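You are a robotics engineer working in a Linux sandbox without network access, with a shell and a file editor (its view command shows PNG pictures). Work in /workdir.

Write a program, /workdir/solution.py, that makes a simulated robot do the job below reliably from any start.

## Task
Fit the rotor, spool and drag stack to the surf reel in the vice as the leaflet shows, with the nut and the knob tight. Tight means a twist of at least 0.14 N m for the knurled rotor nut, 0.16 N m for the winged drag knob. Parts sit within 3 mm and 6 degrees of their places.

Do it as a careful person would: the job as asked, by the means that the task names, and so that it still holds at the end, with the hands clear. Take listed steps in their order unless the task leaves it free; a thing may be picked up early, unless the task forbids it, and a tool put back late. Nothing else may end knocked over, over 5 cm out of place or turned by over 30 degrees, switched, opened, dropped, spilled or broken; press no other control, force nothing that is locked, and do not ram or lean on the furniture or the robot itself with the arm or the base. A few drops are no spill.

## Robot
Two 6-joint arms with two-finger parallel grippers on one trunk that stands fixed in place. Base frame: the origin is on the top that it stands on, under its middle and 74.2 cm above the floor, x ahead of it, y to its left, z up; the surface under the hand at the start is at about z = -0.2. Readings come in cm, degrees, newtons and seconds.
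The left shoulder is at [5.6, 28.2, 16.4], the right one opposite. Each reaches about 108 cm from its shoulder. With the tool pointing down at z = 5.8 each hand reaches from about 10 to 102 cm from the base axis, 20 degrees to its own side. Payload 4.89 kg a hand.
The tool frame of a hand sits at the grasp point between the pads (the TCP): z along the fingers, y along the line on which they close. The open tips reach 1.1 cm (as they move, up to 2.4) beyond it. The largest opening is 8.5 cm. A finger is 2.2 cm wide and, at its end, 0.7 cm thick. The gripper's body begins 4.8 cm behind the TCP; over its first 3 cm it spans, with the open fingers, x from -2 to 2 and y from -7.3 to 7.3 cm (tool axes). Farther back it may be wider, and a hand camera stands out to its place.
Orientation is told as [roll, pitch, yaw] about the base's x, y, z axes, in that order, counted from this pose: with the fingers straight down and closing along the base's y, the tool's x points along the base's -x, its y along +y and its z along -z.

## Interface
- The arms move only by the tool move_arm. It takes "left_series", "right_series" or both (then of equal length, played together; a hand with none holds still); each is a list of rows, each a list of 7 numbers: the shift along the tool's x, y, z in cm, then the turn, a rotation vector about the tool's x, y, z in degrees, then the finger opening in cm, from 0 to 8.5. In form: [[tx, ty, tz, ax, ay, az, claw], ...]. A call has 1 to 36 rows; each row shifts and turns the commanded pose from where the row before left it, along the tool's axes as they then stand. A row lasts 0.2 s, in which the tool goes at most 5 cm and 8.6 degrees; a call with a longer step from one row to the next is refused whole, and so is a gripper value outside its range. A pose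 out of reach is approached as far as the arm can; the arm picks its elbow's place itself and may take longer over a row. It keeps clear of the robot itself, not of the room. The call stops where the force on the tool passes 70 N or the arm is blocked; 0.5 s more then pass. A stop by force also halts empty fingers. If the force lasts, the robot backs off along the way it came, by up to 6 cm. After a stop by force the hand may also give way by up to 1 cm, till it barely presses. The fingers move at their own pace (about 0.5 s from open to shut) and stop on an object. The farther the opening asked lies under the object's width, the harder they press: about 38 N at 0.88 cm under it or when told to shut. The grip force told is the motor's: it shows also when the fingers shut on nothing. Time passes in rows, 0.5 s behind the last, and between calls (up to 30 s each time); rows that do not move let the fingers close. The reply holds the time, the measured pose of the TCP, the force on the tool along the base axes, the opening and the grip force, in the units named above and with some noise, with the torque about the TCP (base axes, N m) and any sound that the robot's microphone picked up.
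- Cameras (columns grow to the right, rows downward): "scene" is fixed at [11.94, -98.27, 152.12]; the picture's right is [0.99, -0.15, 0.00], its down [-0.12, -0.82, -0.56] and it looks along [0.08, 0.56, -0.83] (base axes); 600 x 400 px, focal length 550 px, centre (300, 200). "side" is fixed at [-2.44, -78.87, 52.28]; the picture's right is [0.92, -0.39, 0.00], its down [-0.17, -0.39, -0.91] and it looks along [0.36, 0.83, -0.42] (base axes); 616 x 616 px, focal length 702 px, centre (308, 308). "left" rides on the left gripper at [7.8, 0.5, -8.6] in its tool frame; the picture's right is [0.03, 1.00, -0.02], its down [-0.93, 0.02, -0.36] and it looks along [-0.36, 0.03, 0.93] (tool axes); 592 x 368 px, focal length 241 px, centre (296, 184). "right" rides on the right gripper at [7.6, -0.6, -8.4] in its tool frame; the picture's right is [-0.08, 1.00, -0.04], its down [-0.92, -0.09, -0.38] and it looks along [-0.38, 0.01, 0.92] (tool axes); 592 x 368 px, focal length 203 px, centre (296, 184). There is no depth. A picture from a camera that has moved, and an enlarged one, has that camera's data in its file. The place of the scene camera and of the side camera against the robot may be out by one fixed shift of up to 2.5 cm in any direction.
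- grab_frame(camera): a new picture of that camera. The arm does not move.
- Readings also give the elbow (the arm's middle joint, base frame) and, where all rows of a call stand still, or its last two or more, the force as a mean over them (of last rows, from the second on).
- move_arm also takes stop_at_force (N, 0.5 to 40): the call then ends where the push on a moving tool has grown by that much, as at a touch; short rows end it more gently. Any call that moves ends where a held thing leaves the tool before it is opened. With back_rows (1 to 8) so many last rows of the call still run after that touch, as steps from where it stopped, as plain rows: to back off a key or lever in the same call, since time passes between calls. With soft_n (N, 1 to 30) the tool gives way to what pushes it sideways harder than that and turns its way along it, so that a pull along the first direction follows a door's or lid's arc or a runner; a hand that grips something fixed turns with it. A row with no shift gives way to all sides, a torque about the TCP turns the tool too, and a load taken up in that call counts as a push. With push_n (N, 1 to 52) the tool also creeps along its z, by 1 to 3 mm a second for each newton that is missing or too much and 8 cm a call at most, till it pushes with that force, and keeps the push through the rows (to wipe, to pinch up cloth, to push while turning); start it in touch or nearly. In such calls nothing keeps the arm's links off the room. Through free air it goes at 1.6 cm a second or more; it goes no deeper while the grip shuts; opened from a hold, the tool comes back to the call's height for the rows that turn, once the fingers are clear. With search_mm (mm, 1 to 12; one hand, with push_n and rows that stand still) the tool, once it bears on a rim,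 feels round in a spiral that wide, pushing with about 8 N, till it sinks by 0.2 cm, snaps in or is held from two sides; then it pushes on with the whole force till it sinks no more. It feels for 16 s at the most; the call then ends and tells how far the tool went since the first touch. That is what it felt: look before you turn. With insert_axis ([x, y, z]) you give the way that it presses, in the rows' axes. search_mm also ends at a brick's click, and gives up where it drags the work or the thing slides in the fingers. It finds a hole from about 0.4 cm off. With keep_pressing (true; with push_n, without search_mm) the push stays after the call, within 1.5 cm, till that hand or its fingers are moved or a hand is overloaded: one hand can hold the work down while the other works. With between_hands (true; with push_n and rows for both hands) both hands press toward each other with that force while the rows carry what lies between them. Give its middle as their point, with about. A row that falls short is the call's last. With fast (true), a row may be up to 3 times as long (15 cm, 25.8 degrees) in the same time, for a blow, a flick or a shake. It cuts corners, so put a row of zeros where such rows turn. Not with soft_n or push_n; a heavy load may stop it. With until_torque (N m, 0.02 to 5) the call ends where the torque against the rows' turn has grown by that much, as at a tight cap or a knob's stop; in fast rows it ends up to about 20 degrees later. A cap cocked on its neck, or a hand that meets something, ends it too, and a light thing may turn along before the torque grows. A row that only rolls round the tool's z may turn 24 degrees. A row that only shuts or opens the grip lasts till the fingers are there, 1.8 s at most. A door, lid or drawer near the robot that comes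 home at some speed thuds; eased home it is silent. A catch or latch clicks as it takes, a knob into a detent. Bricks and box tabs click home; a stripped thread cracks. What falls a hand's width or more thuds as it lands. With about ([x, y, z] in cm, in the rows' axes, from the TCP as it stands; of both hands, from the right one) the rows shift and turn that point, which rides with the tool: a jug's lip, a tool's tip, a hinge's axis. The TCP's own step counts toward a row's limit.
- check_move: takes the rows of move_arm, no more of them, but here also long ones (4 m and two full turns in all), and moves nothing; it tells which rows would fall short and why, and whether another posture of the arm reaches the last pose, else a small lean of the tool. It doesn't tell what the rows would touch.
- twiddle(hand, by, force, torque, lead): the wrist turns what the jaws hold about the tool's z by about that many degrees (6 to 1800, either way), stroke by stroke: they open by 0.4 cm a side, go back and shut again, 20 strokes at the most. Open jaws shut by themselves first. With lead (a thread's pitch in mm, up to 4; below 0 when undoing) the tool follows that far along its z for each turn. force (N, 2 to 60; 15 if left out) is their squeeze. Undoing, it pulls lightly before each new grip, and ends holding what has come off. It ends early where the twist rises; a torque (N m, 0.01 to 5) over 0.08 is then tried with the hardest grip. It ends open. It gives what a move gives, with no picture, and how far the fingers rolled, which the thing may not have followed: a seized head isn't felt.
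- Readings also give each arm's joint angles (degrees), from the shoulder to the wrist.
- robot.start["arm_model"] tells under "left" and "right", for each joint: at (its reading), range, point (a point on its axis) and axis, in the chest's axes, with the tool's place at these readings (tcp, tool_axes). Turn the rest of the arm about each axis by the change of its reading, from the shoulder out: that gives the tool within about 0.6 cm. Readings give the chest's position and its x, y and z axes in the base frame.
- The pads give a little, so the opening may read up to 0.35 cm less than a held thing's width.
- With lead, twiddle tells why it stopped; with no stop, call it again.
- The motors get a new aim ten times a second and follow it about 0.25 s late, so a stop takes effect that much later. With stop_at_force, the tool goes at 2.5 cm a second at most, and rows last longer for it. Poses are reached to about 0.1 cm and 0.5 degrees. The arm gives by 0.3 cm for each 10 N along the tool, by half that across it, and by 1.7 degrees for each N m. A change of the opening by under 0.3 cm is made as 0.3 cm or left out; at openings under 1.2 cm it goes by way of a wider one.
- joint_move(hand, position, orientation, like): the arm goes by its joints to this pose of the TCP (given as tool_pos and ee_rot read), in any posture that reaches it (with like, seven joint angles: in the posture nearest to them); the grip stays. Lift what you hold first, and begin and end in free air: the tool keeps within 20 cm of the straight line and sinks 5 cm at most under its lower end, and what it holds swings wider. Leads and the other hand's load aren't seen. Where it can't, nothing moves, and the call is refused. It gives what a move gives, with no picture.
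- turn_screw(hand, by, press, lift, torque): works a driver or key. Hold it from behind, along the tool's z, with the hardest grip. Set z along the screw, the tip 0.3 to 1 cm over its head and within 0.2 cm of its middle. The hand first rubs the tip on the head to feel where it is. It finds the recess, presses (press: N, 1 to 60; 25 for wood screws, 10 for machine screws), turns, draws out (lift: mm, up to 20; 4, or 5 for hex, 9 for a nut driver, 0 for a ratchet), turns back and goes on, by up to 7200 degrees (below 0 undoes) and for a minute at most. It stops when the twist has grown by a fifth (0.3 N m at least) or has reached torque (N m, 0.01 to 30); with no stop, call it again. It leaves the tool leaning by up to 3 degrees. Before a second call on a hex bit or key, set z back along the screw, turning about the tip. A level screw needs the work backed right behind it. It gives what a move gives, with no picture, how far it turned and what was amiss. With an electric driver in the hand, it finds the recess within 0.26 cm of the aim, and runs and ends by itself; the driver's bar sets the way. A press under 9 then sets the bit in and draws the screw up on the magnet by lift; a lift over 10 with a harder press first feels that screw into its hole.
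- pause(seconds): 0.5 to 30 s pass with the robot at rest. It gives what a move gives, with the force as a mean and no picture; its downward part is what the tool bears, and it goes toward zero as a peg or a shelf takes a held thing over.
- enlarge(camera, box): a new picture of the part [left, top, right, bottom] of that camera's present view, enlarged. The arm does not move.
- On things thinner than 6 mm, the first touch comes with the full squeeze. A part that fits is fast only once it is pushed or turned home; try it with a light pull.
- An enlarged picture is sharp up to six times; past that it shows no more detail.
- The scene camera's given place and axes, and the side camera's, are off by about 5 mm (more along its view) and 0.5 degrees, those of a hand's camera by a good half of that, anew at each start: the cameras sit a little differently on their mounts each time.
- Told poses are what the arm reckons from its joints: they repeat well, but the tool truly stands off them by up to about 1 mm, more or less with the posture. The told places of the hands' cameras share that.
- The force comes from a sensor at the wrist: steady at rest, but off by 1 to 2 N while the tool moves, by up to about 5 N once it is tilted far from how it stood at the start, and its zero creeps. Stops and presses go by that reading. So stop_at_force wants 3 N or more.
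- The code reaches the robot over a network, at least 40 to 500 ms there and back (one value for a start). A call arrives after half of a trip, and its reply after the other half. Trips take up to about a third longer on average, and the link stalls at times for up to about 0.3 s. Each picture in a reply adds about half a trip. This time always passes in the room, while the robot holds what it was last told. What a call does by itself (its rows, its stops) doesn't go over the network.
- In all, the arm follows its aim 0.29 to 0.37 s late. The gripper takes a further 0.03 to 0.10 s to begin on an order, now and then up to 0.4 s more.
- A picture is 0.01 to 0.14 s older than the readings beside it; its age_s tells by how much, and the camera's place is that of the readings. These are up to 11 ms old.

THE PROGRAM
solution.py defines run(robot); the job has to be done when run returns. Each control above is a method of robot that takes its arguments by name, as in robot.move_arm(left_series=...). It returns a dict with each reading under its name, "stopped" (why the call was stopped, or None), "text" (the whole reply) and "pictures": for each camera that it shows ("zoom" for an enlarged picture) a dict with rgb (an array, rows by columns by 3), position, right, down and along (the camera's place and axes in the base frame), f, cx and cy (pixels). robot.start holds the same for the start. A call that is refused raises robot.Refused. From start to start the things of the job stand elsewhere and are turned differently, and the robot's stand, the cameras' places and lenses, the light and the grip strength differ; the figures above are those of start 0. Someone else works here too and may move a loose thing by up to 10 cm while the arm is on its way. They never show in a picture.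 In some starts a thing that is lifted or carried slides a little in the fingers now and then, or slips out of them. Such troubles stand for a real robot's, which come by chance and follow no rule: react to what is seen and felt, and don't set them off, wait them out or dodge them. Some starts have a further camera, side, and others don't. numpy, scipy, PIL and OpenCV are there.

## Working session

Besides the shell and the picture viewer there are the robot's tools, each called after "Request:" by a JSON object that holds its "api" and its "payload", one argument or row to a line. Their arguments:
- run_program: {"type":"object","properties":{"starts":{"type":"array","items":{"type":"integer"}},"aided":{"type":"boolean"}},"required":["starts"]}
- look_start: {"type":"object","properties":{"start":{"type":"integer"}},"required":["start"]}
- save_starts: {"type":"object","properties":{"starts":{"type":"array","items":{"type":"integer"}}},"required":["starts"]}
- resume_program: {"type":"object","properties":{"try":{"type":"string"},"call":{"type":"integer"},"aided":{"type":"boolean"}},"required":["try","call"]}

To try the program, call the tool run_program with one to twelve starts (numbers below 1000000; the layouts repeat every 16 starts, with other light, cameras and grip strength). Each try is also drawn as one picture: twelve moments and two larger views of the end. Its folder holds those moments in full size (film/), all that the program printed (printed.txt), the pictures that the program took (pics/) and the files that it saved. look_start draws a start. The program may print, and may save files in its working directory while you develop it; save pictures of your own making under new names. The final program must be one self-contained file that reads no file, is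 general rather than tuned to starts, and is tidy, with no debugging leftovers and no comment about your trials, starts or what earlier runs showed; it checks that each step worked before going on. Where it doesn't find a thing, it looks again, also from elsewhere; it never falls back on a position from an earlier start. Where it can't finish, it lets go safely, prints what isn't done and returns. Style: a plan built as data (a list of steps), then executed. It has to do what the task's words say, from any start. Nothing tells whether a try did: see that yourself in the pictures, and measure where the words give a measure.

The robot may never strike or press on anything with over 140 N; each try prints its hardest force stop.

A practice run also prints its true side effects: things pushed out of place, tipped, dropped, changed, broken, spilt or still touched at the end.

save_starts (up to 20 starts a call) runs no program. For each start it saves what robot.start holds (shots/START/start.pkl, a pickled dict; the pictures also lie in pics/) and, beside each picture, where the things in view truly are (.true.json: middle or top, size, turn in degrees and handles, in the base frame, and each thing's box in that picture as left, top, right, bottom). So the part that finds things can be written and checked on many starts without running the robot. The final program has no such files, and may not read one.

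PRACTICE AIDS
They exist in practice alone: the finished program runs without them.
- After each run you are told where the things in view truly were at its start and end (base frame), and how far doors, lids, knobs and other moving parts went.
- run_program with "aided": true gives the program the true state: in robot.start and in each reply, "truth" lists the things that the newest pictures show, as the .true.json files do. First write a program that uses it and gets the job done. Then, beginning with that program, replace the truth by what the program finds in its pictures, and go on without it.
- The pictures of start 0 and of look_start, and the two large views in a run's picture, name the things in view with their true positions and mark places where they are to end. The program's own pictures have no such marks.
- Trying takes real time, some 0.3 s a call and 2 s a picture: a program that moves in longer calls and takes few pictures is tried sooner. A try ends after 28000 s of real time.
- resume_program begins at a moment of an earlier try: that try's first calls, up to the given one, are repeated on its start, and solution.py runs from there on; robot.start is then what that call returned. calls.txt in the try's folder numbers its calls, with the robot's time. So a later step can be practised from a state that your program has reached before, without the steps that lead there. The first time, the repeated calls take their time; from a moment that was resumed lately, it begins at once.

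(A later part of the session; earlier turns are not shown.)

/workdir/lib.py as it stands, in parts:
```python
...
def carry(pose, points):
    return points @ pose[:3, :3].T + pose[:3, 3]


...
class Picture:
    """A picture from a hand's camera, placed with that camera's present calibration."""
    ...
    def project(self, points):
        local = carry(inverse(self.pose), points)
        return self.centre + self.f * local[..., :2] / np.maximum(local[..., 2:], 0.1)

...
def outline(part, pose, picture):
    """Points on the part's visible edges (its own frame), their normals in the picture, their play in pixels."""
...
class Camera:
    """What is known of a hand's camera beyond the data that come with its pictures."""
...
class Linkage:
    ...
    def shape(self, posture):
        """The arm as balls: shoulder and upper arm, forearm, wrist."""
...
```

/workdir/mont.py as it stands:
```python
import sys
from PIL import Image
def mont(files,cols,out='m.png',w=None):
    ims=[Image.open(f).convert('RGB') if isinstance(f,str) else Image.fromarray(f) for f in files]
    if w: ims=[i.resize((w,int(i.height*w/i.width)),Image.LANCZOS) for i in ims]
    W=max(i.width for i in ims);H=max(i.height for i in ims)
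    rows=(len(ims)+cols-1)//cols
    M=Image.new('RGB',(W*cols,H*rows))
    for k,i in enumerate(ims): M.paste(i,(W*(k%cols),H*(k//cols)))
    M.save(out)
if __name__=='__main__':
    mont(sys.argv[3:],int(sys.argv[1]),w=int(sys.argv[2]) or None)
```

```bash
cd /workdir; cat src/e_arm.py src/f_pilot.py
```

```text
# ---------------------------------------------------------------- the arms

class Linkage:
    """An arm's kinematics in its elbow-up posture.

    A posture is (swing, shoulder, elbow, pitch of the wrist, side lean of the tool, roll of the tool).
    """

    def __init__(self, start, side):
        model = start["arm_model"][side]
        points = np.array(model["point"])
        self.shoulder = start["chest position"] + points[0] @ np.array(start["chest axes"])
        self.inward = -np.sign(self.shoulder[1])
        self.offset = abs((points[5] - points[0]) @ model["axis"][1])
        self.upper = norm(np.cross(points[3] - points[1], model["axis"][1]))
        self.fore = norm(points[4] - points[3])
        self.wrist = abs((points[6] - points[5]) @ model["axis"][5])
        self.hand = abs((model["tcp"] - points[5]) @ model["axis"][6])
        self.elbow_limit, self.roll_limit = model["range"][3][1], model["range"][6][1]

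    def _axes(self, swing):
        return level(swing), level(swing + 90)

    def posture(self, tool, spare=2):
        """The posture for a tool pose, or None if the arm cannot take it with room to spare."""
        centre = place(tool) - self.hand * tool[:3, 2] - self.shoulder
        if norm(centre[:2]) < self.offset + 1 + spare / 2:
            return None
        swing = heading(centre) - self.inward * np.degrees(np.arcsin(self.offset / norm(centre[:2])))
        ahead, left = self._axes(swing)
        link = unit(np.cross(tool[:3, 2], left))
        out, up = (centre - self.wrist * link) @ np.c_[ahead, Z]
        cosine = (out ** 2 + up ** 2 - self.upper ** 2 - self.fore ** 2) / (2 * self.upper * self.fore)
        elbow = np.arccos(np.clip(cosine, -1, 1))
        if not 5 * spare < np.degrees(elbow) < self.elbow_limit - spare:
            return None
        shoulder = np.arctan2(out, up) - np.arctan2(self.fore * np.sin(elbow), self.upper + self.fore * np.cos(elbow))
        pitch = np.arctan2(-link[2], link @ ahead)
        roll = np.arctan2(tool[:3, 1] @ link, -tool[:3, 0] @ link)
        if abs(np.degrees(roll)) > self.roll_limit - 2 * spare:
            return None
        return np.r_[swing, np.degrees([shoulder, elbow, pitch, np.arcsin(tool[:3, 2] @ left), roll])]

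    def joints(self, posture):
        """The places of elbow and wrist in the arm's plane, the step to the upper arm's plane, and the tool."""
        ahead, left = self._axes(posture[0])
        shoulder, fore = np.radians([posture[1], posture[1] + posture[2]])
        elbow = self.shoulder + self.upper * (np.sin(shoulder) * ahead + np.cos(shoulder) * Z)
        wrist = elbow + self.fore * (np.sin(fore) * ahead + np.cos(fore) * Z)
        step = self.inward * self.offset * left
        tool = (shift(wrist + step) @ turn(Z * posture[0]) @ turn(Y * posture[3]) @ shift(X * self.wrist)
                @ turn(X * posture[4]) @ hand_down(-Z * self.hand, -posture[5]))
        return elbow, wrist, step, tool

    def tool(self, posture):
        return self.joints(posture)[3]

    def shape(self, posture):
        """The arm as balls: shoulder and upper arm, forearm, wrist."""
        elbow, wrist, step, tool = self.joints(posture)
        centre, along = carry(tool, -Z * self.hand), tool[:3, 2]
        upper = [rod(self.shoulder, self.shoulder + 1.1 * step, 6.6), rod(self.shoulder + step, elbow + step, 5.8)]
        fore = [rod(elbow + 1.1 * step, elbow, 6.4), rod(elbow, wrist, 4.8)]
        end = [rod(wrist - 0.1 * step, wrist + step, 4.6), rod(wrist + step, centre, 4.6),
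               rod(centre - 2 * along, centre + 8 * along, 4.3)]
        return [np.concatenate(group) for group in (upper, fore, end)]

    @cached_property
    def foot(self):
        ground = self.shoulder * [1, 1, 0]
        return np.concatenate([rod(ground + Z * 3, self.shoulder + Z, 7),
                               moved(shift(ground), block((-9.5, 9.5), (-9.5, 9.5), (-0.6, 0.6), ball=0.6))])


class Arm:
    """One arm with its gripper and camera. All moves are reckoned from the measured pose."""

    def __init__(self, robot, readings, side):
        self.robot, self.readings, self.side = robot, readings, side
        self.linkage = Linkage(robot.start, side)
        self.camera = Camera()
        self.claw = WIDE_OPEN
        self.load = None   # the part in the fingers and its pose in the tool's frame
        self.lens = Picture(robot.start["pictures"][side], self.camera, self.tool, self.opening)

    @property
    def tool(self):
        pose = shift(self.readings[self.side + "_tool_pos"])
        pose[:3, :3] = Rotation.from_euler("xyz", self.readings[self.side + "_ee_rot"], degrees=True).as_matrix()
        return pose @ hand_down([0, 0, 0])

    @property
    def posture(self):
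        posture = self.linkage.posture(self.tool, spare=-1)
        if posture is None:
            raise Trouble(f"the {self.side} arm is in a posture from which no way is known")
        return posture

    @property
    def mount(self):
        """The camera's pose in the tool's frame."""
        return inverse(self.lens.tool) @ self.lens.pose

    @property
    def opening(self):
        return self.readings[self.side + "_grip_width"]

    @property
    def force(self):
        return np.array(self.readings[self.side + "_force"])

    @property
    def moment(self):
        return np.array(self.readings[self.side + "_moment"])

    def boxes(self):
        """Boxes round the hand and what it holds."""
        if self.load is None:
            return hand_boxes(max(self.opening, self.claw))
        part, held = self.load
        return np.concatenate([hand_boxes(self.opening), [bounds_of(moved(held, part.body))]])

    def call(self, control, **arguments):
        try:
            reply = getattr(self.robot, control)(**arguments)
        except self.robot.Refused as refusal:
            raise Trouble(f"{control} was refused: {refusal}") from refusal
        self.readings.update(reply)
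        return reply

    def rows(self, poses):
        steps = [inverse(a) @ b for a, b in itertools.pairwise([self.tool, *poses])]
        return [[*map(float, place(step)), *map(float, rotvec_of(step)), float(self.claw)] for step in steps]

    def play(self, poses, **options):
        """Moves through the poses, one a row. Returns why the move was stopped, or None."""
        rows = self.rows(poses)
        for first in range(0, len(rows), 36):
            stopped = self.call("move_arm", **{self.side + "_series": rows[first:first + 36]}, **options)["stopped"]
            if stopped:
                return stopped
        return None

    def line(self, goal, pace, spin=7.0):
        """Poses on the straight way to the goal, at most a pace apart."""
        start = self.tool
        way, twist = place(goal) - place(start), rotvec_of(inverse(start) @ goal)
        count = int(max(1, np.ceil(norm(way) / pace), np.ceil(norm(twist) / spin)))
        return [shift(way * t) @ start @ turn(twist * t) for t in np.arange(1, count + 1) / count]

    def follow(self, poses, **options):
        """Moves through free air, comes to rest and checks that the hand has arrived."""
        stopped = self.play([*poses, poses[-1]], **options)
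        miss = inverse(self.tool) @ poses[-1]
        if stopped or norm(place(miss)) > 0.8 or norm(rotvec_of(miss)) > 3:
            raise Trouble(f"the {self.side} hand did not get there: {stopped or 'it fell short'}")

    def glide(self, goal, pace=3.0):
        self.follow(self.line(goal, pace))

    def settle(self, goal):
        """Takes out the small error that a longer move leaves."""
        for _ in range(3):
            miss = inverse(self.tool) @ goal
            if norm(place(miss)) < 0.025 and norm(rotvec_of(miss)) < 0.25:
                return
            self.glide(goal, 1.5)

    def feel(self, goal, force, pace=0.15):
        """Moves slowly towards the goal. Tells whether it met this force on the way."""
        return self.play(self.line(goal, pace), stop_at_force=force) is not None

    def grip(self, opening):
        self.claw = float(np.clip(opening, 0, WIDE_OPEN))
        self.play([self.tool] * 2)

    def rest(self, seconds=0.5):
        self.call("pause", seconds=seconds)

    def look(self, box=None):
        if box is None:
            raw = self.call("grab_frame", camera=self.side)["pictures"][self.side]
        else:
            raw = self.call("enlarge", camera=self.side, box=[int(round(v)) for v in box])["pictures"]["zoom"]
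        return Picture(raw, self.camera, self.tool, self.opening)

    def look_at(self, point, radius):
        """An enlarged picture of the ball with this radius round the point."""
        as_at_start = carry(self.lens.tool @ inverse(self.tool), point)
        distance = norm(as_at_start - place(self.lens.pose))
        size = self.lens.size
        half = size * np.clip(radius * self.lens.f / distance / size[1], 1 / 12, 1 / 2)
        middle = np.clip(self.lens.project(as_at_start), half, size - half)
        return self.look([*(middle - half), *(middle + half)])


# ---------------------------------------------------------------- finding ways

PARKED = np.array([0.0, -10, 40, -80, 0, 0])
CAMERA_POLE = np.concatenate([rod((0, 0, 2), (0, 0, 10), 6), rod((-4, 0, 14), (-24, 0, 70), 3.5)])


def crowding(gap):
    """How much a narrow gap counts against a pose."""
    return 3 * max(1.2 - gap, 0) ** 2 + 0.1 * max(2.5 - gap, 0)


class Pilot:
    """Moves the arms clear of the workplace. One arm works at a time; the other stands upright."""

    def __init__(self, robot, bench):
        readings = dict(robot.start)
        self.bench = bench
        self.arms = [Arm(robot, readings, side) for side in ("left", "right")]

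    def other(self, arm):
        return self.arms[arm is self.arms[0]]

    def surroundings(self, arm, without=None):
        other = self.other(arm).linkage
        return np.concatenate([self.bench.obstacles(without), CAMERA_POLE, other.foot, *other.shape(PARKED)])

    def room(self, arm, posture, boxes, obstacles):
        """The least gap round the arm in this posture; the links have to keep a centimetre more than the hand."""
        if posture is None:
            return -np.inf
        tool = arm.linkage.tool(posture)
        upper, fore, wrist = arm.linkage.shape(posture)
        own, links = np.concatenate([upper, arm.linkage.foot]), np.concatenate([upper, fore, wrist])
        outermost = np.concatenate([links, balls(carry(tool, np.array([grid(*box) for box in boxes])), 0)])
        to_walls = self.bench.walls[:, 2] - outermost[:, :2] @ self.bench.walls[:, :2].T - outermost[:, 3:]
        return min(gap_to_boxes(boxes, tool, np.concatenate([obstacles, own])), np.min(to_walls, initial=AMPLE) - 1,
                   gap_between(links, obstacles) - 1, gap_between(wrist, own))

    def way(self, arm, goal):
        """Postures that lead to the goal, as directly as the room allows."""
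        obstacles, boxes, start = self.surroundings(arm), arm.boxes(), arm.posture
        needed = min(ROOMY, *(self.room(arm, end, boxes, obstacles) - 0.2 for end in (start, goal)))

        def detours(posture):
            tool = arm.linkage.tool(posture)
            outward = unit((place(tool) - arm.linkage.shoulder) * [1, 1, 0])
            steps = [Z * 0, Z * 7, -7 * tool[:3, 2], Z * 15, -15 * tool[:3, 2], Z * 26, Z * 18 + 12 * outward]
            return [p for step in steps if (p := arm.linkage.posture(shift(step) @ tool, spare=0)) is not None]

        def length(stops):
            return norm(np.diff([place(arm.linkage.tool(stop)) for stop in stops], axis=0)).sum()

        def clear(a, b):
            count = int(max(length([a, b]) / 2.5, np.abs(a - b).max() / 10)) + 2
            return all(self.room(arm, p, boxes, obstacles) >= needed for p in np.linspace(a, b, count)[1:])

        for stops in sorted(([start, a, b, goal] for a in detours(start) for b in detours(goal)), key=length):
            if all(clear(a, b) for a, b in itertools.pairwise(stops)):
                return stops
        raise Trouble(f"the {arm.side} arm has no clear way")

    def swing(self, arm, goal):
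        poses = []
        for a, b in itertools.pairwise(self.way(arm, goal)):
            if np.abs(a - b).max() > 0.05:
                steps = [inverse(p) @ q for p, q in itertools.pairwise(map(arm.linkage.tool, np.linspace(a, b, 21)))]
                count = int(20 * max(max(norm(place(step)) / 4.3, norm(rotvec_of(step)) / 7.6) for step in steps)) + 1
                poses += [arm.linkage.tool(p) for p in [*np.linspace(a, b, count + 1)[1:], b]]
        if poses:
            arm.follow(poses[:-1])

    def park(self, arm):
        if np.abs(arm.posture - PARKED).max() > 3:
            self.swing(arm, PARKED)

    def travel(self, arm, tool):
        goal = arm.linkage.posture(tool)
        if goal is None:
            raise Trouble(f"a pose is out of the {arm.side} arm's reach")
        self.park(self.other(arm))
        self.arm = arm
        self.swing(arm, goal)

    def can_stand(self, arm, tool, boxes=hand_boxes(WIDE_OPEN)):
        return self.room(arm, arm.linkage.posture(tool), boxes, self.surroundings(arm)) >= ROOMY

    def standoff(self, arm, tool, way, least):
        """The nearest pose along this way from the tool's, at least so far off, where the hand has ample room."""
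        obstacles = self.surroundings(arm)
        poses = [shift(way * distance) @ tool for distance in np.arange(least, least + 16, 1.5)]
        return max(poses, key=lambda pose: min(self.room(arm, arm.linkage.posture(pose), arm.boxes(), obstacles), ROOMY))

    def look_down(self, x, y, arms):
        """A wide and a closer picture from straight above this spot, by the first of the arms that gets there."""
        for arm in arms:
            tool = frame(Y, X, -Z, np.array([x, y, 48.0])) @ inverse(arm.mount)
            if self.can_stand(arm, tool):
                arm.claw = WIDE_OPEN
                self.travel(arm, tool)
                return [arm.look(), arm.look(np.r_[arm.lens.size / 4, arm.lens.size * 3 / 4])]
        return []

    def viewpoint(self, arm, target, radius, sights):
        """A handy pose from which the camera has a free view of the target, well aside from the given sights."""
        obstacles = np.concatenate([self.surroundings(arm, target), arm.linkage.foot])
        offsets = obstacles[:, :3] - target
        yaw = heading(target - arm.linkage.shoulder) - np.clip(arm.posture[5], -90, 90)
        choices = []
        for slant, azimuth in itertools.product((17, 30, 45), range(0, 360, 30)):
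            sight = carry(turn(Z * azimuth) @ turn(Y * slant), -Z)
            if any(angle_between(sight, other) < 28 for other in sights):
                continue
            beside = (norm(np.cross(offsets, sight)) - obstacles[:, 3])[offsets @ sight < -1]
            hidden = np.clip(1 - np.min(beside, initial=99) / (radius + 0.4), 0, 2)
            for distance, spin in itertools.product((19, 27), (0, 70, -70)):
                upright = hand_down([0, 0, 0], yaw + spin)
                aim = carry(upright, Z * distance - place(arm.mount))
                tool = shift(target) @ swivel(aim, sight) @ upright @ shift(-Z * distance)
                effort = angle_between(aim, sight) + 0.1 * abs(spin) + 0.5 * norm(place(tool) - place(arm.tool))
                choices.append((effort + slant + 2 * distance + 150 * hidden, tool))
        return next((tool for _, tool in sorted(choices, key=lambda c: c[0]) if self.can_stand(arm, tool)), None)

    def close_up(self, arm, target, radius, earlier):
        """One more enlarged picture of the target, from another side than the earlier ones."""
        tool = self.viewpoint(arm, target, radius, [target - place(picture.pose) for picture in earlier])
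        if tool is None:
            raise Trouble(f"the {arm.side} hand has no view of a spot")
        arm.claw = WIDE_OPEN
        self.travel(arm, tool)
        picture = arm.look_at(target, 1.15 * radius + 1.3)
        picture.mask(self.surroundings(arm, target), target)
        return picture
```

```bash
cd /workdir; cat src/g_job.py src/h_plan.py
```

```text
# ---------------------------------------------------------------- the work

FINGER_PLAY = 1.0    # by how much the fingers open wider than a part
TILTS = (0, 10, -10, 20, 30, -20, 40, 50)
GAUGE_VIEWS = ((-90, 14, 8), (-90, -22, 7), (-30, 0, 7), (30, 0, 15), (90, -22, 7), (90, 14, 8))   # yaw, tilt, distance


class Lost(Trouble):
    """A part is not where it was, or not in the fingers."""


@dataclass
class Grasp:
    cost: float
    arm: Arm
    grip: Grip
    local: np.ndarray   # the tool's pose in the part's frame


class Job:
    """The skills from which the steps of the plan are made."""

    def __init__(self, robot, parts):
        self.bench = Bench(parts)
        self.pilot = Pilot(robot, self.bench)
        self.tips = {}     # the reel's frame as each arm has measured it
        self.yaws = {}     # how each fitted part is turned against the reel

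    # -------- looking round

    def survey(self):
        bench = self.bench
        for arm in self.pilot.arms:
            for x, y in ((36, 26), (36, 8), (18, 8), (18, 26)):
                bench.pictures += self.pilot.look_down(x, -y * arm.linkage.inward, [arm])
        bench.find_reel()
        bench.map_surroundings()

    def gauge(self, arm):
        """Measures the shaft from several sides, and with it how the camera truly sits on the hand."""
        tip, views = place(self.bench.reel), []
        for yaw, tilt, distance in GAUGE_VIEWS:
            tool = hand_down(tip, heading(tip - arm.linkage.shoulder) + yaw) @ turn(Y * tilt) @ shift(-Z * distance)
            if self.pilot.can_stand(arm, tool):
                self.pilot.travel(arm, tool)
                views.append(arm.look_at(tip - Z * 5, 4.6))
        if len(views) < 4:
            return
        rough = locate(SHAFT, [shift(tip)], within(1.6, 1.6, 1.6, step=0.1), views)[0]
        upright = near(shift(place(rough)), [0.3] * 3 + [0.2] * 3, rough)
        poses = [locate(SHAFT, [shift(place(rough))], within(0.6, 0.6, 0.2), [view], upright)[0] for view in views]
        x = np.r_[np.zeros(6), place(rough)]
        for _ in range(3):
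            misfits = [match_edges(SHAFT, pose, view, 2.5)[0] for pose, view in zip(poses, views)]

            def all_misfits(x):
                arm.camera.correction = shift(x[:3]) @ turn(x[3:6])
                return np.concatenate([misfit(shift(x[6:])) for misfit in misfits] + [x[:6] / 0.3])
            x = least_squares(all_misfits, x, loss="soft_l1").x
            poses = [shift(x[6:])] * len(views)
        self.trace("gauge", SHAFT, poses[0], views, x=x, good=np.mean(np.abs(all_misfits(x)) < 1.5), med=np.median(np.abs(all_misfits(x))))
        if np.mean(np.abs(all_misfits(x)) < 1.5) > 0.6:
            self.tips[arm] = shift(x[6:])
        else:
            arm.camera.correction = np.eye(4)

    def measure_reel(self):
        for arm in 2 * self.pilot.arms[::-1]:
            if arm not in self.tips:
                self.gauge(arm)
            if arm in self.tips:
                self.bench.reel[:3, 3] = place(self.tips[arm])
        if not self.tips:
            raise Trouble("the shaft could not be measured")
        self.bench.fix_reel(place(self.bench.reel))
        for tip in self.tips.values():
            tip[:3, :3] = self.bench.reel[:3, :3]

    @property
    def arms(self):
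        """The arms that are fit for work, the one that is out first."""
        return sorted(self.tips, key=lambda arm: arm is not self.pilot.arm)

    def overlooks(self):
        return carry(self.bench.reel, grid([-14, 2, 16], [-28, -9, 9, 28], [0]).reshape(-1, 3))[:, :2]

    def look_down(self, spot):
        pictures = self.pilot.look_down(*spot[:2], self.arms)
        for picture in pictures:
            self.bench.note(picture)
        return pictures

    def take_stock(self):
        """Picks out the parts in the pictures, and looks at what is least well seen while any is missing."""
        bench = self.bench
        for picture in bench.pictures:
            bench.note(picture)
        spots = list(self.overlooks())
        while spots and not bench.all_sighted():
            distances = cdist(spots, [place(picture.pose)[:2] for picture in bench.pictures]).min(1)
            if distances.max() < 14:
                break
            bench.pictures += self.look_down(spots.pop(distances.argmax()))
        bench.map_surroundings()

    # -------- finding a part

    def inspect(self, arm, part, spot):
        """Looks closely at a spot. Returns the part's pose there and the pictures, or None if it is not there."""
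        pictures = []
        for _ in range(2):
            pictures.append(self.pilot.close_up(arm, spot + Z * part.height / 2, part.radius, pictures))
        tilts = [np.eye(4)] + [turn(level(side) * tilt) for tilt in (13, 27) for side in range(0, 360, 45)]
        shifts = within(1.2, 1.2, 1.1, step=0.08)
        yaw = max(part.yaws, key=lambda yaw: slide_onto(part, shift(spot) @ turn(Z * yaw), shifts, pictures)[0])
        pose, support = locate(part, [shift(spot) @ tilt @ turn(Z * yaw) for tilt in tilts], shifts, pictures)
        if len(part.yaws) > 1:
            pose, support = locate(part, [pose @ turn(Z * yaw) for yaw in part.yaws], within(0.3, 0.3, 0.3), pictures)
        colour = np.mean([likeness(part, pose, picture) for picture in pictures])
        self.trace("inspect", part, pose, pictures, support=support, colour=colour, foot=pose[2, 3] - self.bench.height)
        if support < 0.5 or colour < 0.45 or not -0.4 < pose[2, 3] - self.bench.height < 2.2:
            return None
        if tilt_of(pose) < 3:
            pose = shift(part.middle(pose) - Z * part.height / 2) @ turn(Z * heading(pose[:3, 0]))
        return pose, pictures

    def spots_to_try(self, part, last_seen):
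        """Where the part may be: first by the pictures at hand, then by new ones, the nearest to its last place first."""
        yield from self.bench.leads(part, 0.45)[:4]
        if last_seen is not None:
            self.look_down(last_seen)
            yield from self.bench.leads(part, 0.4)[:2]
        around = place(self.bench.reel) if last_seen is None else last_seen
        for spot in sorted(self.overlooks(), key=lambda spot: norm(spot - around[:2])):
            self.look_down(spot)
            yield from self.bench.leads(part, 0.4)[:2]
        yield from self.bench.leads(part, 0.15)[:6]

    def find(self, part, last_seen):
        for spot in self.spots_to_try(part, last_seen):
            arm = next((arm for arm in self.arms if self.pilot.viewpoint(arm, spot, part.radius, []) is not None), None)
            if arm and (found := self.inspect(arm, part, spot)):
                return found
            self.bench.forget(spot, 1.6, [part])
        raise Trouble(f"the {part.name} is nowhere to be seen")

    # -------- taking it

    def clutter(self, part, pose, pictures):
        """Low things next to the part on which a fingertip might land: where all the close-ups show edges."""
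        chart = Chart(place(pose) - part.radius - 2, place(pose) + part.radius + 2, 0.06)
        slopes = []
        for picture in pictures:
            flat = cv2.GaussianBlur(picture.from_above(np.log(picture.colours + 20), chart, pose[2, 3] + 0.7), (0, 0), 1.2)
            shown = cv2.erode(picture.from_above(picture.unhidden, chart, pose[2, 3] + 0.7), np.ones((11, 11)))
            slopes.append(cv2.dilate(norm(np.concatenate(np.gradient(flat, axis=(0, 1)), 2)) * shown, np.ones((3, 3))))
        places = chart.places(3 * np.argwhere(np.min(slopes, axis=0)[::3, ::3] > 0.025))
        places = places[norm(places - part.middle(pose)[:2]) > part.radius + 0.4]
        return balls(np.c_[places, np.full(len(places), pose[2, 3] + BOARD)], 0)

    def best_grasp(self, arm, part, pose, clutter, failed):
        obstacles = self.pilot.surroundings(arm, place(pose))
        floor = 0.15 - BOARD * (pose[2, 3] > self.bench.height + 1.7 * BOARD)
        choices = []
        for grip in part.grips:
            for yaw, tilt in itertools.product(grip.yaws, TILTS):
                local = grip.tool(yaw, tilt, floor)
                if local is not None:
                    repeats = sum(norm(rotvec_of(inverse(tool) @ pose @ local)) < 25 for tool in failed)
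                    effort = norm(rotvec_of(inverse(arm.tool) @ pose @ local)) / 1500
                    choices.append(Grasp(grip.demerit + max(tilt / 45, -tilt / 15) + effort + 3 * repeats, arm, grip, local))
        best = Grasp(np.inf, arm, None, None)
        for grasp in sorted(choices, key=lambda grasp: grasp.cost):
            if grasp.cost >= best.cost:
                break
            tool = pose @ grasp.local
            if arm.linkage.posture(tool @ shift(-Z * 6)) is None:
                continue
            swept = hand_boxes(grasp.grip.width + FINGER_PLAY)
            swept[:, 2, 0] -= 8
            pads = swept[[0, 4]]
            lowest = min(carry(tool, grid(*pad))[..., 2].min() for pad in pads) - self.bench.height
            grasp.cost += (crowding(self.pilot.room(arm, arm.linkage.posture(tool), swept, obstacles))
                           + 3 * max(0.25 - gap_to_boxes(pads, tool, clutter), 0) + 10 * max(0.05 - lowest, 0))
            best = min(best, grasp, key=lambda grasp: grasp.cost)
        return best

    def choose_grasp(self, part, pose, pictures, failed):
        """The best grasp of either arm. If it is the other arm's, that one takes its own look at the part."""
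        clutter, looker = self.clutter(part, pose, pictures), self.pilot.arm
        grasp = min((self.best_grasp(arm, part, pose, clutter, failed) for arm in self.arms),
                    key=lambda grasp: grasp.cost + 0.4 * (grasp.arm is not looker))
        self.trace("grasp", part, pose, pictures, cost=grasp.cost, side=grasp.arm.side, tilt=angle_between(-Z, grasp.local[:3, 2]), _clutter=clutter, _local=grasp.local)
        if grasp.cost > 30:
            raise Trouble(f"neither hand can get at the {part.name}")
        if grasp.arm is not looker:
            found = self.inspect(grasp.arm, part, place(pose))
            if found is None:
                raise Lost(f"the {part.name} has been moved")
            pose, pictures = found
            grasp = self.best_grasp(grasp.arm, part, pose, clutter, failed)
        return grasp, pose, pictures

    def back_out(self, arm, least=3):
        arm.glide(self.pilot.standoff(arm, arm.tool, -arm.tool[:3, 2], least), 2)

    def take(self, part, pose, grasp):
        arm, tool = grasp.arm, pose @ grasp.local
        arm.claw = grasp.grip.width + FINGER_PLAY
        hover = tool @ shift(-Z * (part.height - grasp.grip.low + 0.9))
        self.pilot.travel(arm, self.pilot.standoff(arm, hover, -tool[:3, 2], 3))
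        try:
            if arm.feel(hover, TOUCH, 0.45):
                raise Lost(f"the hand met something on its way to the {part.name}")
            arm.settle(hover)
            picture = arm.look_at(part.middle(pose), 1.15 * part.radius + 0.8)
            picture.mask(self.pilot.surroundings(arm, place(pose)), part.middle(pose))
            now, support = refine(part, pose, [picture], near(pose, [0.02] * 3 + [0.5] * 3, pose))
            self.trace("hover", part, now, [picture], support=support, colour=likeness(part, now, picture), d=place(now) - place(pose))
            if support < 0.3:
                raise Lost(f"the {part.name} has been moved")
            arm.feel(tool, TOUCH, 0.3)
            if norm(place(arm.tool) - place(tool)) > 0.25:
                raise Lost(f"the fingers met something beside the {part.name}")
            arm.grip(0)
            self.trace("gripped", part, pose, [], w=arm.opening, F=arm.force)
            if abs(arm.opening - grasp.grip.width) > 0.35:
                raise Lost(f"the fingers did not shut squarely on the {part.name}")
        except Trouble:
            arm.grip(max(arm.opening + 0.4, grasp.grip.width + FINGER_PLAY))
            self.back_out(arm)
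            raise
        arm.load = part, inverse(arm.tool) @ pose
        self.bench.forget(place(pose), part.radius + 0.7)
        arm.glide(shift(1.2 * pose[:3, 2]) @ arm.tool, 0.4)
        self.back_out(arm)

    def check_load(self, arm):
        """Sees how the part lies in the fingers now. Returns how far it is off from where it was thought to be."""
        part, held = arm.load
        if min(abs(arm.opening - grip.width) for grip in part.grips) > 0.5:
            raise Lost(f"the {part.name} slipped out of the fingers")
        pose = arm.tool @ held
        picture = arm.look_at(part.middle(pose), 1.15 * part.radius + 0.9)
        pinch = arm.tool @ shift(Z * (finger_reach(arm.opening) - 0.5))
        now, support = refine(part, pose, [picture], near(pose, [0.03, 0.02, 0.02, 1, 1, 1], pinch))
        self.trace("held", part, now, [picture], support=support, colour=likeness(part, now, picture), d=place(inverse(arm.tool) @ now) - place(held), r=rotvec_of(inverse(arm.tool) @ now @ inverse(held)), _expected=pose)
        if support < 0.65:
            guesses = [pinch @ shift(Z * depth) @ turn(Y * pitch) @ inverse(pinch) @ pose
                       for depth in (-0.3, 0, 0.3, 0.6) for pitch in range(-24, 25, 8)]
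            slid = locate(part, guesses, within(1.1, 0.1, 0.15, step=0.04) @ pinch[:3, :3].T, [picture],
                          near(pose, [0.2, 0.02, 0.1, 1, 4, 1], pinch))
            now, support = max((now, support), slid, key=lambda fit: fit[1])
            self.trace("slid", part, now, [picture], support=support, colour=likeness(part, now, picture), d=place(inverse(arm.tool) @ now) - place(held), r=rotvec_of(inverse(arm.tool) @ now @ inverse(held)))
        if support > 0.45:
            arm.load = part, inverse(arm.tool) @ now
        return np.max(norm(moved(arm.load[1], part.body) - moved(held, part.body)))

    # -------- putting it on the shaft

    def on_shaft(self, arm, height, yaw=0.0):
        return self.tips[arm] @ shift(Z * height) @ turn(Z * yaw)

    def roomiest_yaw(self, arm, yaws, height, local, opening):
        """The turn about the shaft that leaves the hand most room when it stands so against this height on the shaft."""
        obstacles = self.pilot.surroundings(arm, place(self.bench.reel))

        def cost(yaw):
            tool = self.on_shaft(arm, height, yaw) @ local
            room = self.pilot.room(arm, arm.linkage.posture(tool, spare=5), hand_boxes(opening), obstacles)
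            return crowding(room) + norm(rotvec_of(inverse(arm.tool) @ tool)) / 1500
        return min(yaws, key=cost)

    def foot_height(self, arm):
        return (inverse(self.tips[arm]) @ arm.tool @ arm.load[1])[2, 3]

    def rise(self, arm):
        arm.glide(self.pilot.standoff(arm, arm.tool, Z, max(self.bench.reel[2, 3] + 4 - arm.tool[2, 3], 1)), 2)

    def thread(self, arm, step):
        """Lowers the part in the fingers over the shaft as far as the hand can go, and lets go of it."""
        part, held = arm.load
        yaws = range(0, 360, 15) if step.yaw is None else [step.yaw]
        yaw = self.roomiest_yaw(arm, yaws, step.seat, inverse(held), arm.opening + FINGER_PLAY)

        def tool_for(height):
            return self.on_shaft(arm, height, yaw) @ inverse(arm.load[1])

        self.pilot.travel(arm, tool_for(3))
        for attempt in range(4):
            for _ in range(4):
                arm.glide(tool_for(1), 1)
                if self.check_load(arm) < 0.2:
                    break
            arm.settle(tool_for(0.5))
            fingertips = carry(inverse(arm.load[1]), Z * finger_reach(arm.opening))[2]
            lowest = max(step.seat - 0.15, -6.95 - fingertips)
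            hit = arm.feel(tool_for(max(lowest, -0.8)), TOUCH, 0.15)
            self.trace("down", part, None, [], hit=hit, foot=self.foot_height(arm), F=arm.force)
            if self.foot_height(arm) > -0.3:
                arm.play([arm.tool] * 2, push_n=6, search_mm=3, insert_axis=(-arm.tool[2, :3]).tolist())
                self.trace("searched", part, None, [], foot=self.foot_height(arm), F=arm.force, text=arm.readings["stopped"])
            elif not hit:
                arm.feel(tool_for(lowest), TOUCH, 0.4)
                self.trace("down", part, None, [], foot=self.foot_height(arm), F=arm.force)
            if self.foot_height(arm) < -0.25:
                arm.grip(arm.opening + FINGER_PLAY)
                arm.load = None
                self.yaws[part] = yaw
                self.rise(arm)
                return
        raise Lost(f"the {part.name} does not go over the shaft")

    def press(self, arm, step, force):
        """Presses on a fitted part with the fingertips, astride the shaft. Returns how far it stands above its seat."""
        opening, top = step.press
        local = hand_down(Z * (top + finger_reach(opening)))
        yaws = range(0, 360, 30) if len(step.part.yaws) == 1 else self.yaws[step.part] + np.array([90, 270])
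        yaw = self.roomiest_yaw(arm, yaws, step.seat, local, opening)
        seated = self.on_shaft(arm, step.seat, yaw) @ local
        above = self.on_shaft(arm, max(step.seat, -top) + 2.5, yaw) @ local
        arm.claw = opening
        self.pilot.travel(arm, above)
        if not arm.feel(shift(Z * 0.5) @ seated, TOUCH, 0.5) or force > TOUCH:
            arm.feel(shift(-Z * 0.7) @ seated, force, 0.12)
        excess = arm.tool[2, 3] - seated[2, 3]
        self.trace("pressed", step.part, None, [], excess=excess, F=arm.force)
        arm.glide(above, 2.5)
        return excess

    def fit(self, step):
        part, failed, last_seen = step.part, [], None
        for _ in range(8):
            pose, pictures = self.find(part, last_seen)
            last_seen = place(pose)
            try:
                grasp, pose, pictures = self.choose_grasp(part, pose, pictures, failed)
                failed.append(pose @ grasp.local)
                self.take(part, pose, grasp)
                self.thread(grasp.arm, step)
                break
            except Lost as loss:
                print(f"Trying again: {loss}.")
                if self.pilot.arm.load is not None:
                    self.pilot.arm.load = None
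        else:
            raise Trouble(f"the {part.name} could not be brought to the shaft")
        arm = self.pilot.arm
        self.bench.loose.remove(part)
        seat = self.on_shaft(arm, step.seat, self.yaws[part])
        self.trace("released", part, seat, [arm.look_at(part.middle(seat), part.radius + 1.5)])
        if step.press:
            excess = self.press(arm, step, 10)
            if abs(excess) > 0.25:
                raise Trouble(f"the {part.name} sits {excess:.1f} cm off its place")
        self.bench.fitted.append(moved(seat, part.body))

    def tighten(self, step):
        """Screws a part down in half turns until it resists with well over the twist asked for."""
        arm, grip = self.pilot.arm, step.part.grips[0]
        height, apart = step.seat + THREAD_LENGTH, 2 * step.part.radius + FINGER_PLAY
        tools = [self.on_shaft(arm, height, self.yaws[step.part]) @ grip.tool(yaw, 0, 0) for yaw in grip.yaws]
        tool = min((t for t in tools if arm.linkage.posture(t) is not None), key=lambda t: abs(arm.linkage.posture(t)[5] + 50))
        arm.claw = apart
        self.pilot.travel(arm, self.pilot.standoff(arm, tool, Z, 3))
        if arm.feel(tool, TOUCH, 0.5):
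            raise Trouble("blocked")
        arm.rest()
        idle = arm.moment[2]
        for _ in range(30):
            arm.settle(tool)
            arm.grip(0)
            stroke, start = 90 - arm.posture[5], arm.tool
            count = int(stroke / 20) + 1
            stopped = arm.play([start @ turn(Z * stroke * k / count) for k in range(1, count + 1)], until_torque=0.12, push_n=3)
            self.trace("stroke", step.part, None, [], stopped=bool(stopped), M=arm.moment[2] - idle, F=arm.force, dz=arm.tool[2, 3] - start[2, 3], w=arm.opening)
            twist = 0
            while stopped and twist < 1.8 * step.twist and arm.posture[5] < 150:
                arm.play([arm.tool @ turn(Z * 4)])
                arm.rest()
                twist = arm.moment[2] - idle
                self.trace("twist", step.part, None, [], M=twist, w=arm.opening)
            arm.grip(apart)
            if twist >= 1.8 * step.twist:
                break
            height = max(height - THREAD_PITCH * stroke / 360, step.seat)
            start = arm.tool
            arm.follow([start @ turn(-Z * 22.5 * k) for k in range(1, 9)])
            tool = self.on_shaft(arm, height) @ grip.tool(heading(-(inverse(self.tips[arm]) @ arm.tool)[:3, 0]), 0, 0)
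        else:
            self.rise(arm)
            raise Trouble(f"the {step.part.name} does not get tight")
        self.rise(arm)

    def withdraw(self):
        for arm in self.pilot.arms:
            self.pilot.park(arm)

    def trace(self, *a, **k):
        pass


# ---------------------------------------------------------------- the plan

THREAD_PITCH = 0.1
THREAD_LENGTH = 0.62


@dataclass(frozen=True)
class Do:
    what: str
    skill: object

    def __str__(self):
        return self.what

    def execute(self, job):
        self.skill(job)


@dataclass(frozen=True)
class Fit:
    """Put a part on the shaft. Its foot ends at the height seat, counted from the shaft's tip."""
    part: Part
    seat: float
    press: tuple = None   # the fingers' opening with which it is pressed home, and the height of the face they meet
    yaw: float = None     # its turn against the reel, if that matters

    def __str__(self):
        return f"fit the {self.part.name}"

    def execute(self, job):
        job.fit(self)


@dataclass(frozen=True)
class Tighten:
    """Screw a part down to its seat, with at least this twist (N m)."""
    part: Part
    seat: float
    twist: float

    def __str__(self):
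        return f"tighten the {self.part.name}"

    def execute(self, job):
        job.tighten(self)


PLAN = [
    Do("survey the bench", Job.survey),
    Do("measure the reel", Job.measure_reel),
    Do("take stock of the parts", Job.take_stock),
    Fit(BEARING, -7.98),
    Fit(CLUTCH, -7.15, (1.7, 1.2)),
    Fit(HOOD, -7.6, (1.7, 1.85)),
    Fit(ROTOR, -7.33, (1.7, 2.2), yaw=0),
    Fit(NUT, -4.53, (1.4, 1.4)),
    Tighten(NUT, -5.15, 0.14),
    Fit(CLICK, -3.75, (1.2, 0.8)),
    Fit(SPOOL, -5.15, (4.0, 4.35)),
    Fit(CARBON, -2.58),
    Fit(STEEL, -2.43),
    Fit(CARBON, -2.28),
    Fit(BRONZE, -2.13),
    Fit(CARBON, -1.98),
    Fit(PLATE, -1.8, (1.2, 0.6)),
    Fit(KNOB, -0.55),
    Tighten(KNOB, -1.17, 0.16),
    Do("take the hands away", Job.withdraw),
]


def run(robot):
    job = Job(robot, [step.part for step in PLAN if isinstance(step, Fit)])
    for index, step in enumerate(PLAN):
        try:
            step.execute(job)
        except Trouble as trouble:
            print(f"Could not {step}: {trouble}.")
            print("Not done: " + "; ".join(map(str, PLAN[index:])) + ".")
            return
        print(f"Done: {step}.")
```

```bash
cd /workdir; cat x_trace.py dbg.py build.sh tune.py; ls runs/018_start3 runs/018_start3/film; tail -8 runs/018_start3/calls.txt | cut -c1-400
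```

```text
# ---- development tracing
import pickle, time, traceback
LOG = []
def _trace(self, tag, part, pose, pictures, **values):
    rd = self.pilot.arm.readings
    truth = [t for t in rd.get("truth", []) if part is not None and t["name"] == part.name] if pictures else []
    if pose is not None and truth:
        truth = [min(truth, key=lambda t: norm(place(pose) - t["centre"]))]
    f = lambda v: np.round(v, 2) if isinstance(v, (float, np.ndarray, np.floating)) else v
    print(f"  [{len(LOG)} c{CALLS[0]} t{rd['clock']:.0f}] {tag}", *(f"{k}={f(v)}" for k, v in values.items() if k[0] != "_"),
          *([f"at {place(pose).round(2)} tilt {tilt_of(pose):.1f} yaw {heading(pose[:3, 0]):.1f}"] if pose is not None and pictures and tag != "grasp" else []),
          *([f"TRUE {t['centre'][:2]} {t['foot_top_z'][0]} tilt {t['tilt']} yaw {t['yaw']}" for t in truth] if tag != "grasp" else []), flush=True)
    LOG.append(dict(tag=tag, part=part and part.name, pose=pose, values=values, truth=truth, pictures=[_pack(p) for p in pictures]))
def _pack(p):
    return {k: getattr(p, k) for k in ("tool", "opening", "rgb", "size", "f", "centre", "told")} | {"corr": p.camera.correction, "mask": np.packbits(p.unhidden)}
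Job.trace = _trace
CALLS = [0]
_call = Arm.call
def _counted(self, control, **arguments):
    CALLS[0] += 1
    reply = _call(self, control, **arguments)
    for line in reply["text"].split("\n"):
        if any(w in line for w in ("sound", "heard", "thud")): print("     SOUND", CALLS[0], line)
    if reply.get("stopped") and not any(k in arguments for k in ("stop_at_force", "until_torque")): print("     STOP", CALLS[0], reply["stopped"])
    return reply
Arm.call = _counted
_init = Job.__init__
JOBS = []
def _new(self, *a):
    _init(self, *a); JOBS.append(self)
Job.__init__ = _new
_run = run
def run(robot):
    t = time.time()
    try:
        _run(robot)
    except Exception:
        traceback.print_exc(file=__import__("sys").stdout)
    finally:
        j = JOBS[0]
        pickle.dump(dict(log=LOG, reel=j.bench.reel, height=j.bench.height, tips={a.side: v for a, v in j.tips.items()}, walls=j.bench.walls,
                         survey=[_pack(p) for p in j.bench.pictures], start=robot.start), open("log.pkl", "wb"))
        print(f"real {time.time() - t:.0f} s, cpu {time.process_time():.0f} s" + "\n" * 1 + " " * 4000)
from lib import *
import lib,pickle,time
from mont import mont
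CAM=Camera(shift([.263,.027,-.238])@turn([-.242,-.098,-.317]))
def revive(d,cam=CAM):
    p=Picture.__new__(Picture);p.__dict__.update(d);p.camera=cam;return p
def draw(part,pose,p):
    im=p.rgb.copy()
    for u in p.project(carry(pose,outline(part,pose,p)[0])):
        cv2.circle(im,tuple(np.round((u-.5)*8).astype(int)),8,(255,0,255),-1,cv2.LINE_AA,3)
    return im
def closeups():
    D={}
    for n,c,z,(p,R),t in pickle.load(open('runs/008_start4/pics.pkl','rb'))[:12]:
        D.setdefault(n,[t]).append(Picture(z,CAM,frame(*R.T,p),8.5))
    for n,d,t in pickle.load(open('runs/009_start4/pics.pkl','rb')):
        D.setdefault(n,[t]).append(revive(d))
    for n,c,z,(p,R) in pickle.load(open('runs/006_start4/pics.pkl','rb'))[:3]:
        D.setdefault('carbon drag disc',[dict(centre=[31,14.3],foot_top_z=[1.3])]).append(Picture(z,CAM,frame(*R.T,p),8.5))
    return D
#!/bin/bash
cd /workdir; cat src/*.py > lib.py; cat lib.py "$@" > solution.py
from dbg import *
def tune(make,x0,cases,rounds=5,sig=.2):
    """cases: list of [pose,pictures]; returns tuned params"""
    x=np.array(x0,float)
    for it in range(rounds):
        part=make(x);D=[]
        for c in cases:
            c[0],s=refine(part,c[0],c[1])
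            for v in c[1]:
                m,_=match_edges(part,c[0],v,4 if it<2 else 2.5);cl=dict(zip(m.__code__.co_freevars,[q.cell_contents for q in m.__closure__]));D.append((c[0],v,cl))
        def res(y):
            p=make(y);o=[]
            for pose,v,cl in D:
                pts=outline(p,pose,v)[0]
                if len(pts)!=len(cl['points']):
                    pts=pts[norm(cl['points'][:,None]-pts).argmin(1)]
                o.append((((v.project(carry(pose,pts))-cl['edges'])*cl['normals']).sum(1)/cl['play'])[cl['found']])
            return np.concatenate(o+[(y-x0)/sig])
        x=least_squares(res,x,loss='cauchy',max_nfev=8).x
        print(x.round(3),round(s,2))
    return x
runs/018_start3:
calls.txt
film
film.png
log.pkl
pics
printed.txt
solution.py

runs/018_start3/film:
00_0s.png
01_12s.png
02_20s.png
03_30s.png
04_37s.png
05_49s.png
06_58s.png
07_69s.png
08_75s.png
09_96s.png
10_102s.png
11_111s.png
59 100.9 s move_arm
60 102.1 s move_arm
61 102.3 s enlarge
62 104.3 s move_arm
63 105.7 s move_arm
64 107.3 s move_arm
65 108.8 s move_arm
66 111.0 s move_arm
```

View /workdir/runs/018_start3/film.png

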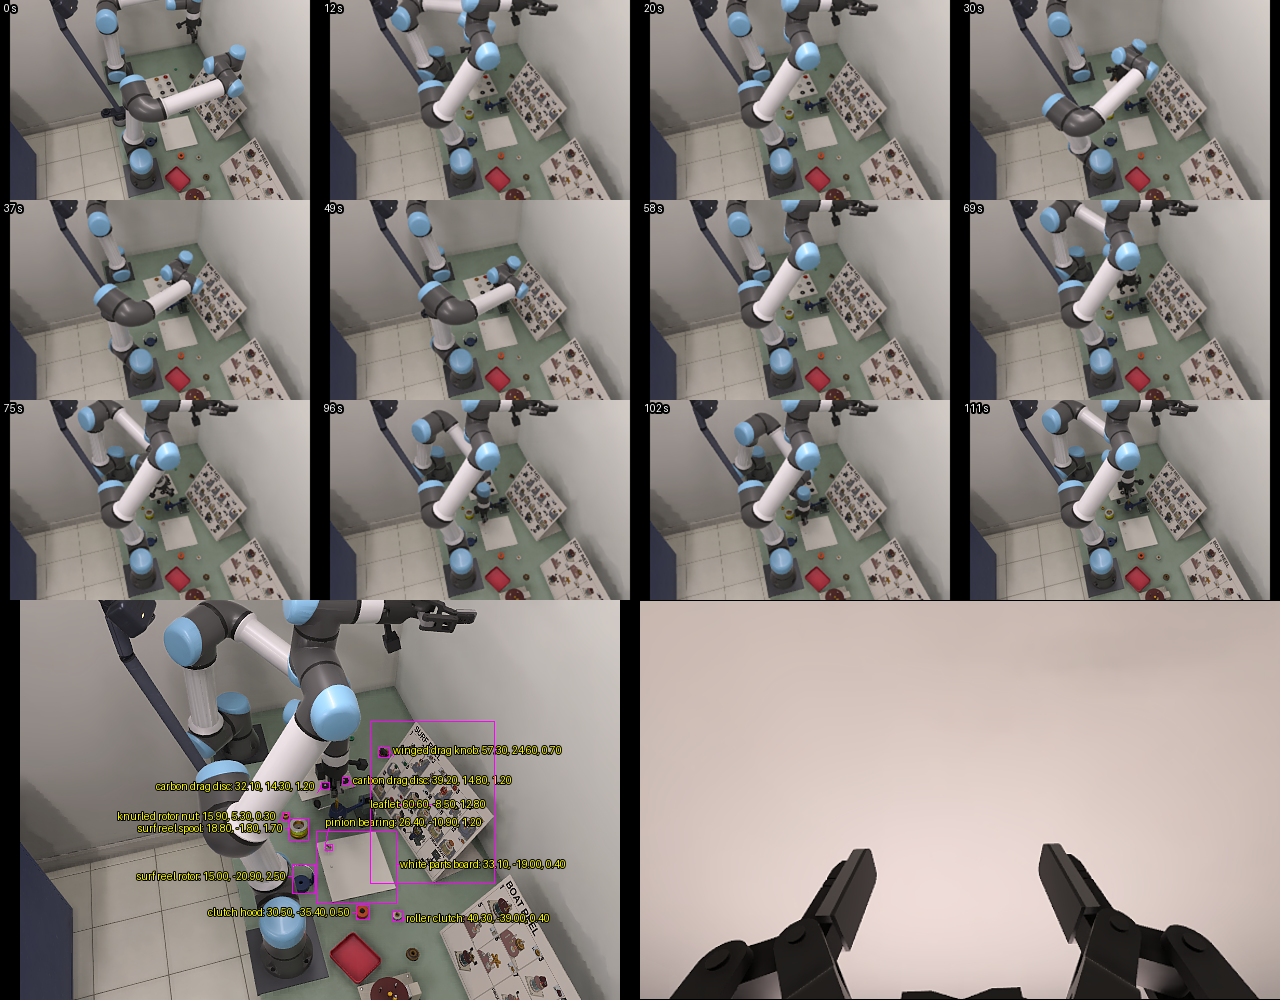

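```bash
cd /workdir; cat mont.py; cat > lg.py <<'EOF'
from lib import *
import lib,pickle,glob,sys
from mont import mont
PARTS={p.name:p for p in vars(lib).values() if isinstance(p,Part)}
def revive(d,mask=True):
    p=Picture.__new__(Picture);p.__dict__.update({k:v for k,v in d.items() if k not in('mask','corr')});p.camera=Camera(d['corr'])
    if mask: p.unhidden=np.unpackbits(d['mask'])[:p.size.prod()].reshape(p.rgb.shape[:2]).copy()
    return p
def load(run):
    f=glob.glob(f'runs/{run}/log.pkl') or glob.glob(f'runs/{run}*/log.pkl')
    L=pickle.load(open(f[0],'rb'))
    for e in L['log']: e['pictures']=[revive(d) for d in e['pictures']]
    L['survey']=[revive(d,False) for d in L['survey']]
    return L
def draw(part,pose,p,col=(255,0,255),im=None,text=None):
    if im is None:
        im=p.rgb.copy()
        c,_=cv2.findContours(1-p.unhidden,cv2.RETR_LIST,cv2.CHAIN_APPROX_NONE);cv2.drawContours(im,c,-1,(0,255,255),1)
    if pose is not None:
      for u in p.project(carry(pose,outline(part,pose,p)[0])):
        if np.abs(u).max()<5000: cv2.circle(im,tuple(np.round((u-.5)*8).astype(int)),7,col,-1,cv2.LINE_AA,3)
    if text: cv2.putText(im,text,(4,16),0,.5,(255,255,0),1,cv2.LINE_AA)
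    return im
def show(L,idx,cols=3,w=592):
    ims=[]
    for i in idx:
        e=L['log'][i]
        for p in e['pictures']: ims.append(draw(PARTS[e['part']],e['pose'],p,text=f"{i} {e['tag']}"))
    mont(ims,cols,w)
if __name__=='__main__':
    show(load(sys.argv[1]),[int(a) for a in sys.argv[4:]],int(sys.argv[2]),int(sys.argv[3]))
EOF
python lg.py 018 3 500 0 1 2 4
```

```text
import sys
from PIL import Image
def mont(files,cols,out='m.png',w=None):
    ims=[Image.open(f).convert('RGB') if isinstance(f,str) else Image.fromarray(f) for f in files]
    if w: ims=[i.resize((w,int(i.height*w/i.width)),Image.LANCZOS) for i in ims]
    W=max(i.width for i in ims);H=max(i.height for i in ims)
    rows=(len(ims)+cols-1)//cols
    M=Image.new('RGB',(W*cols,H*rows))
    for k,i in enumerate(ims): M.paste(i,(W*(k%cols),H*(k//cols)))
    M.save(out)
if __name__=='__main__':
    mont(sys.argv[3:],int(sys.argv[1]),w=int(sys.argv[2]) or None)Traceback (most recent call last):
    format = EXTENSION[ext]
             ~~~~~~~~~^^^^^
KeyError: ''

The above exception was the direct cause of the following exception:

Traceback (most recent call last):
  File "/workdir/lg.py", line 31, in <module>
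    show(load(sys.argv[1]),[int(a) for a in sys.argv[4:]],int(sys.argv[2]),int(sys.argv[3]))
    ~~~~^^^^^^^^^^^^^^^^^^^^^^^^^^^^^^^^^^^^^^^^^^^^^^^^^^^^^^^^^^^^^^^^^^^^^^^^^^^^^^^^^^^^
  File "/workdir/lg.py", line 29, in show
    mont(ims,cols,w)
    ~~~~^^^^^^^^^^^^
  File "/workdir/mont.py", line 10, in mont
    M.save(out)
    ~~~~~~^^^^^
ValueError: unknown file extension: 
```

View /workdir/m.png

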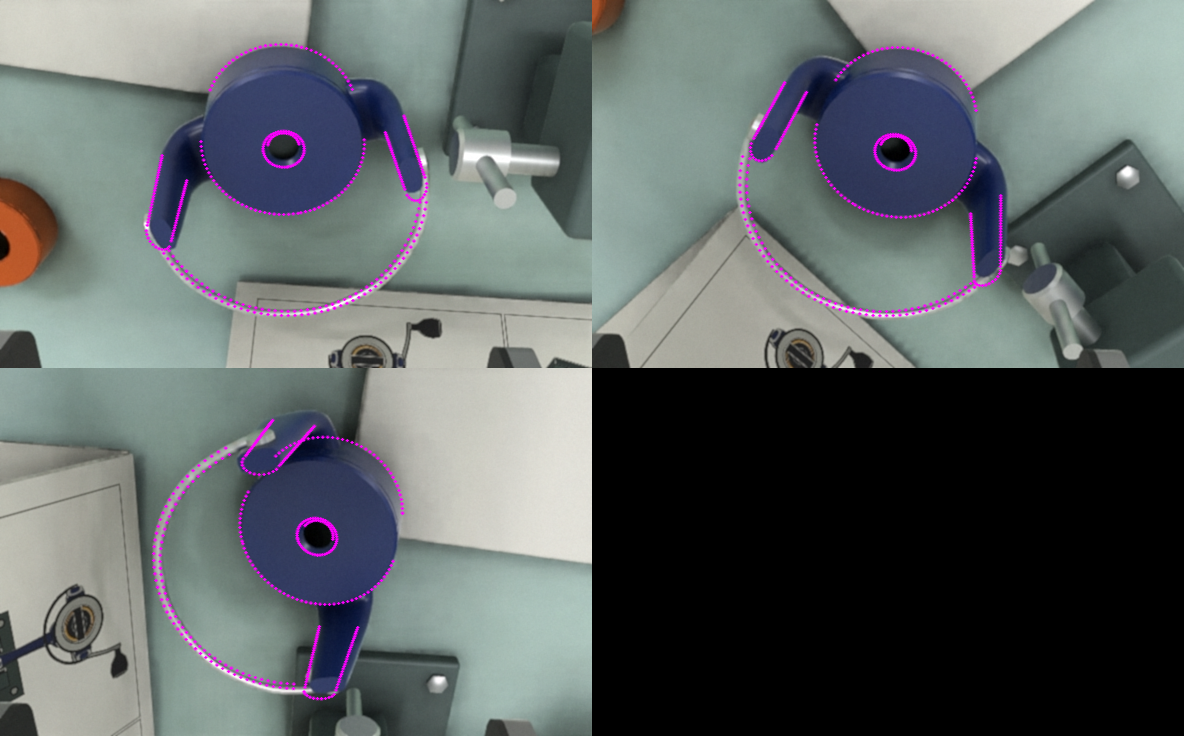

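```bash
cd /workdir; sed -i 's/mont(ims,cols,w)/mont(ims,cols,w=w)/' lg.py; python lg.py 018 3 500 0 1 2 4
```

```text
(no output)
```

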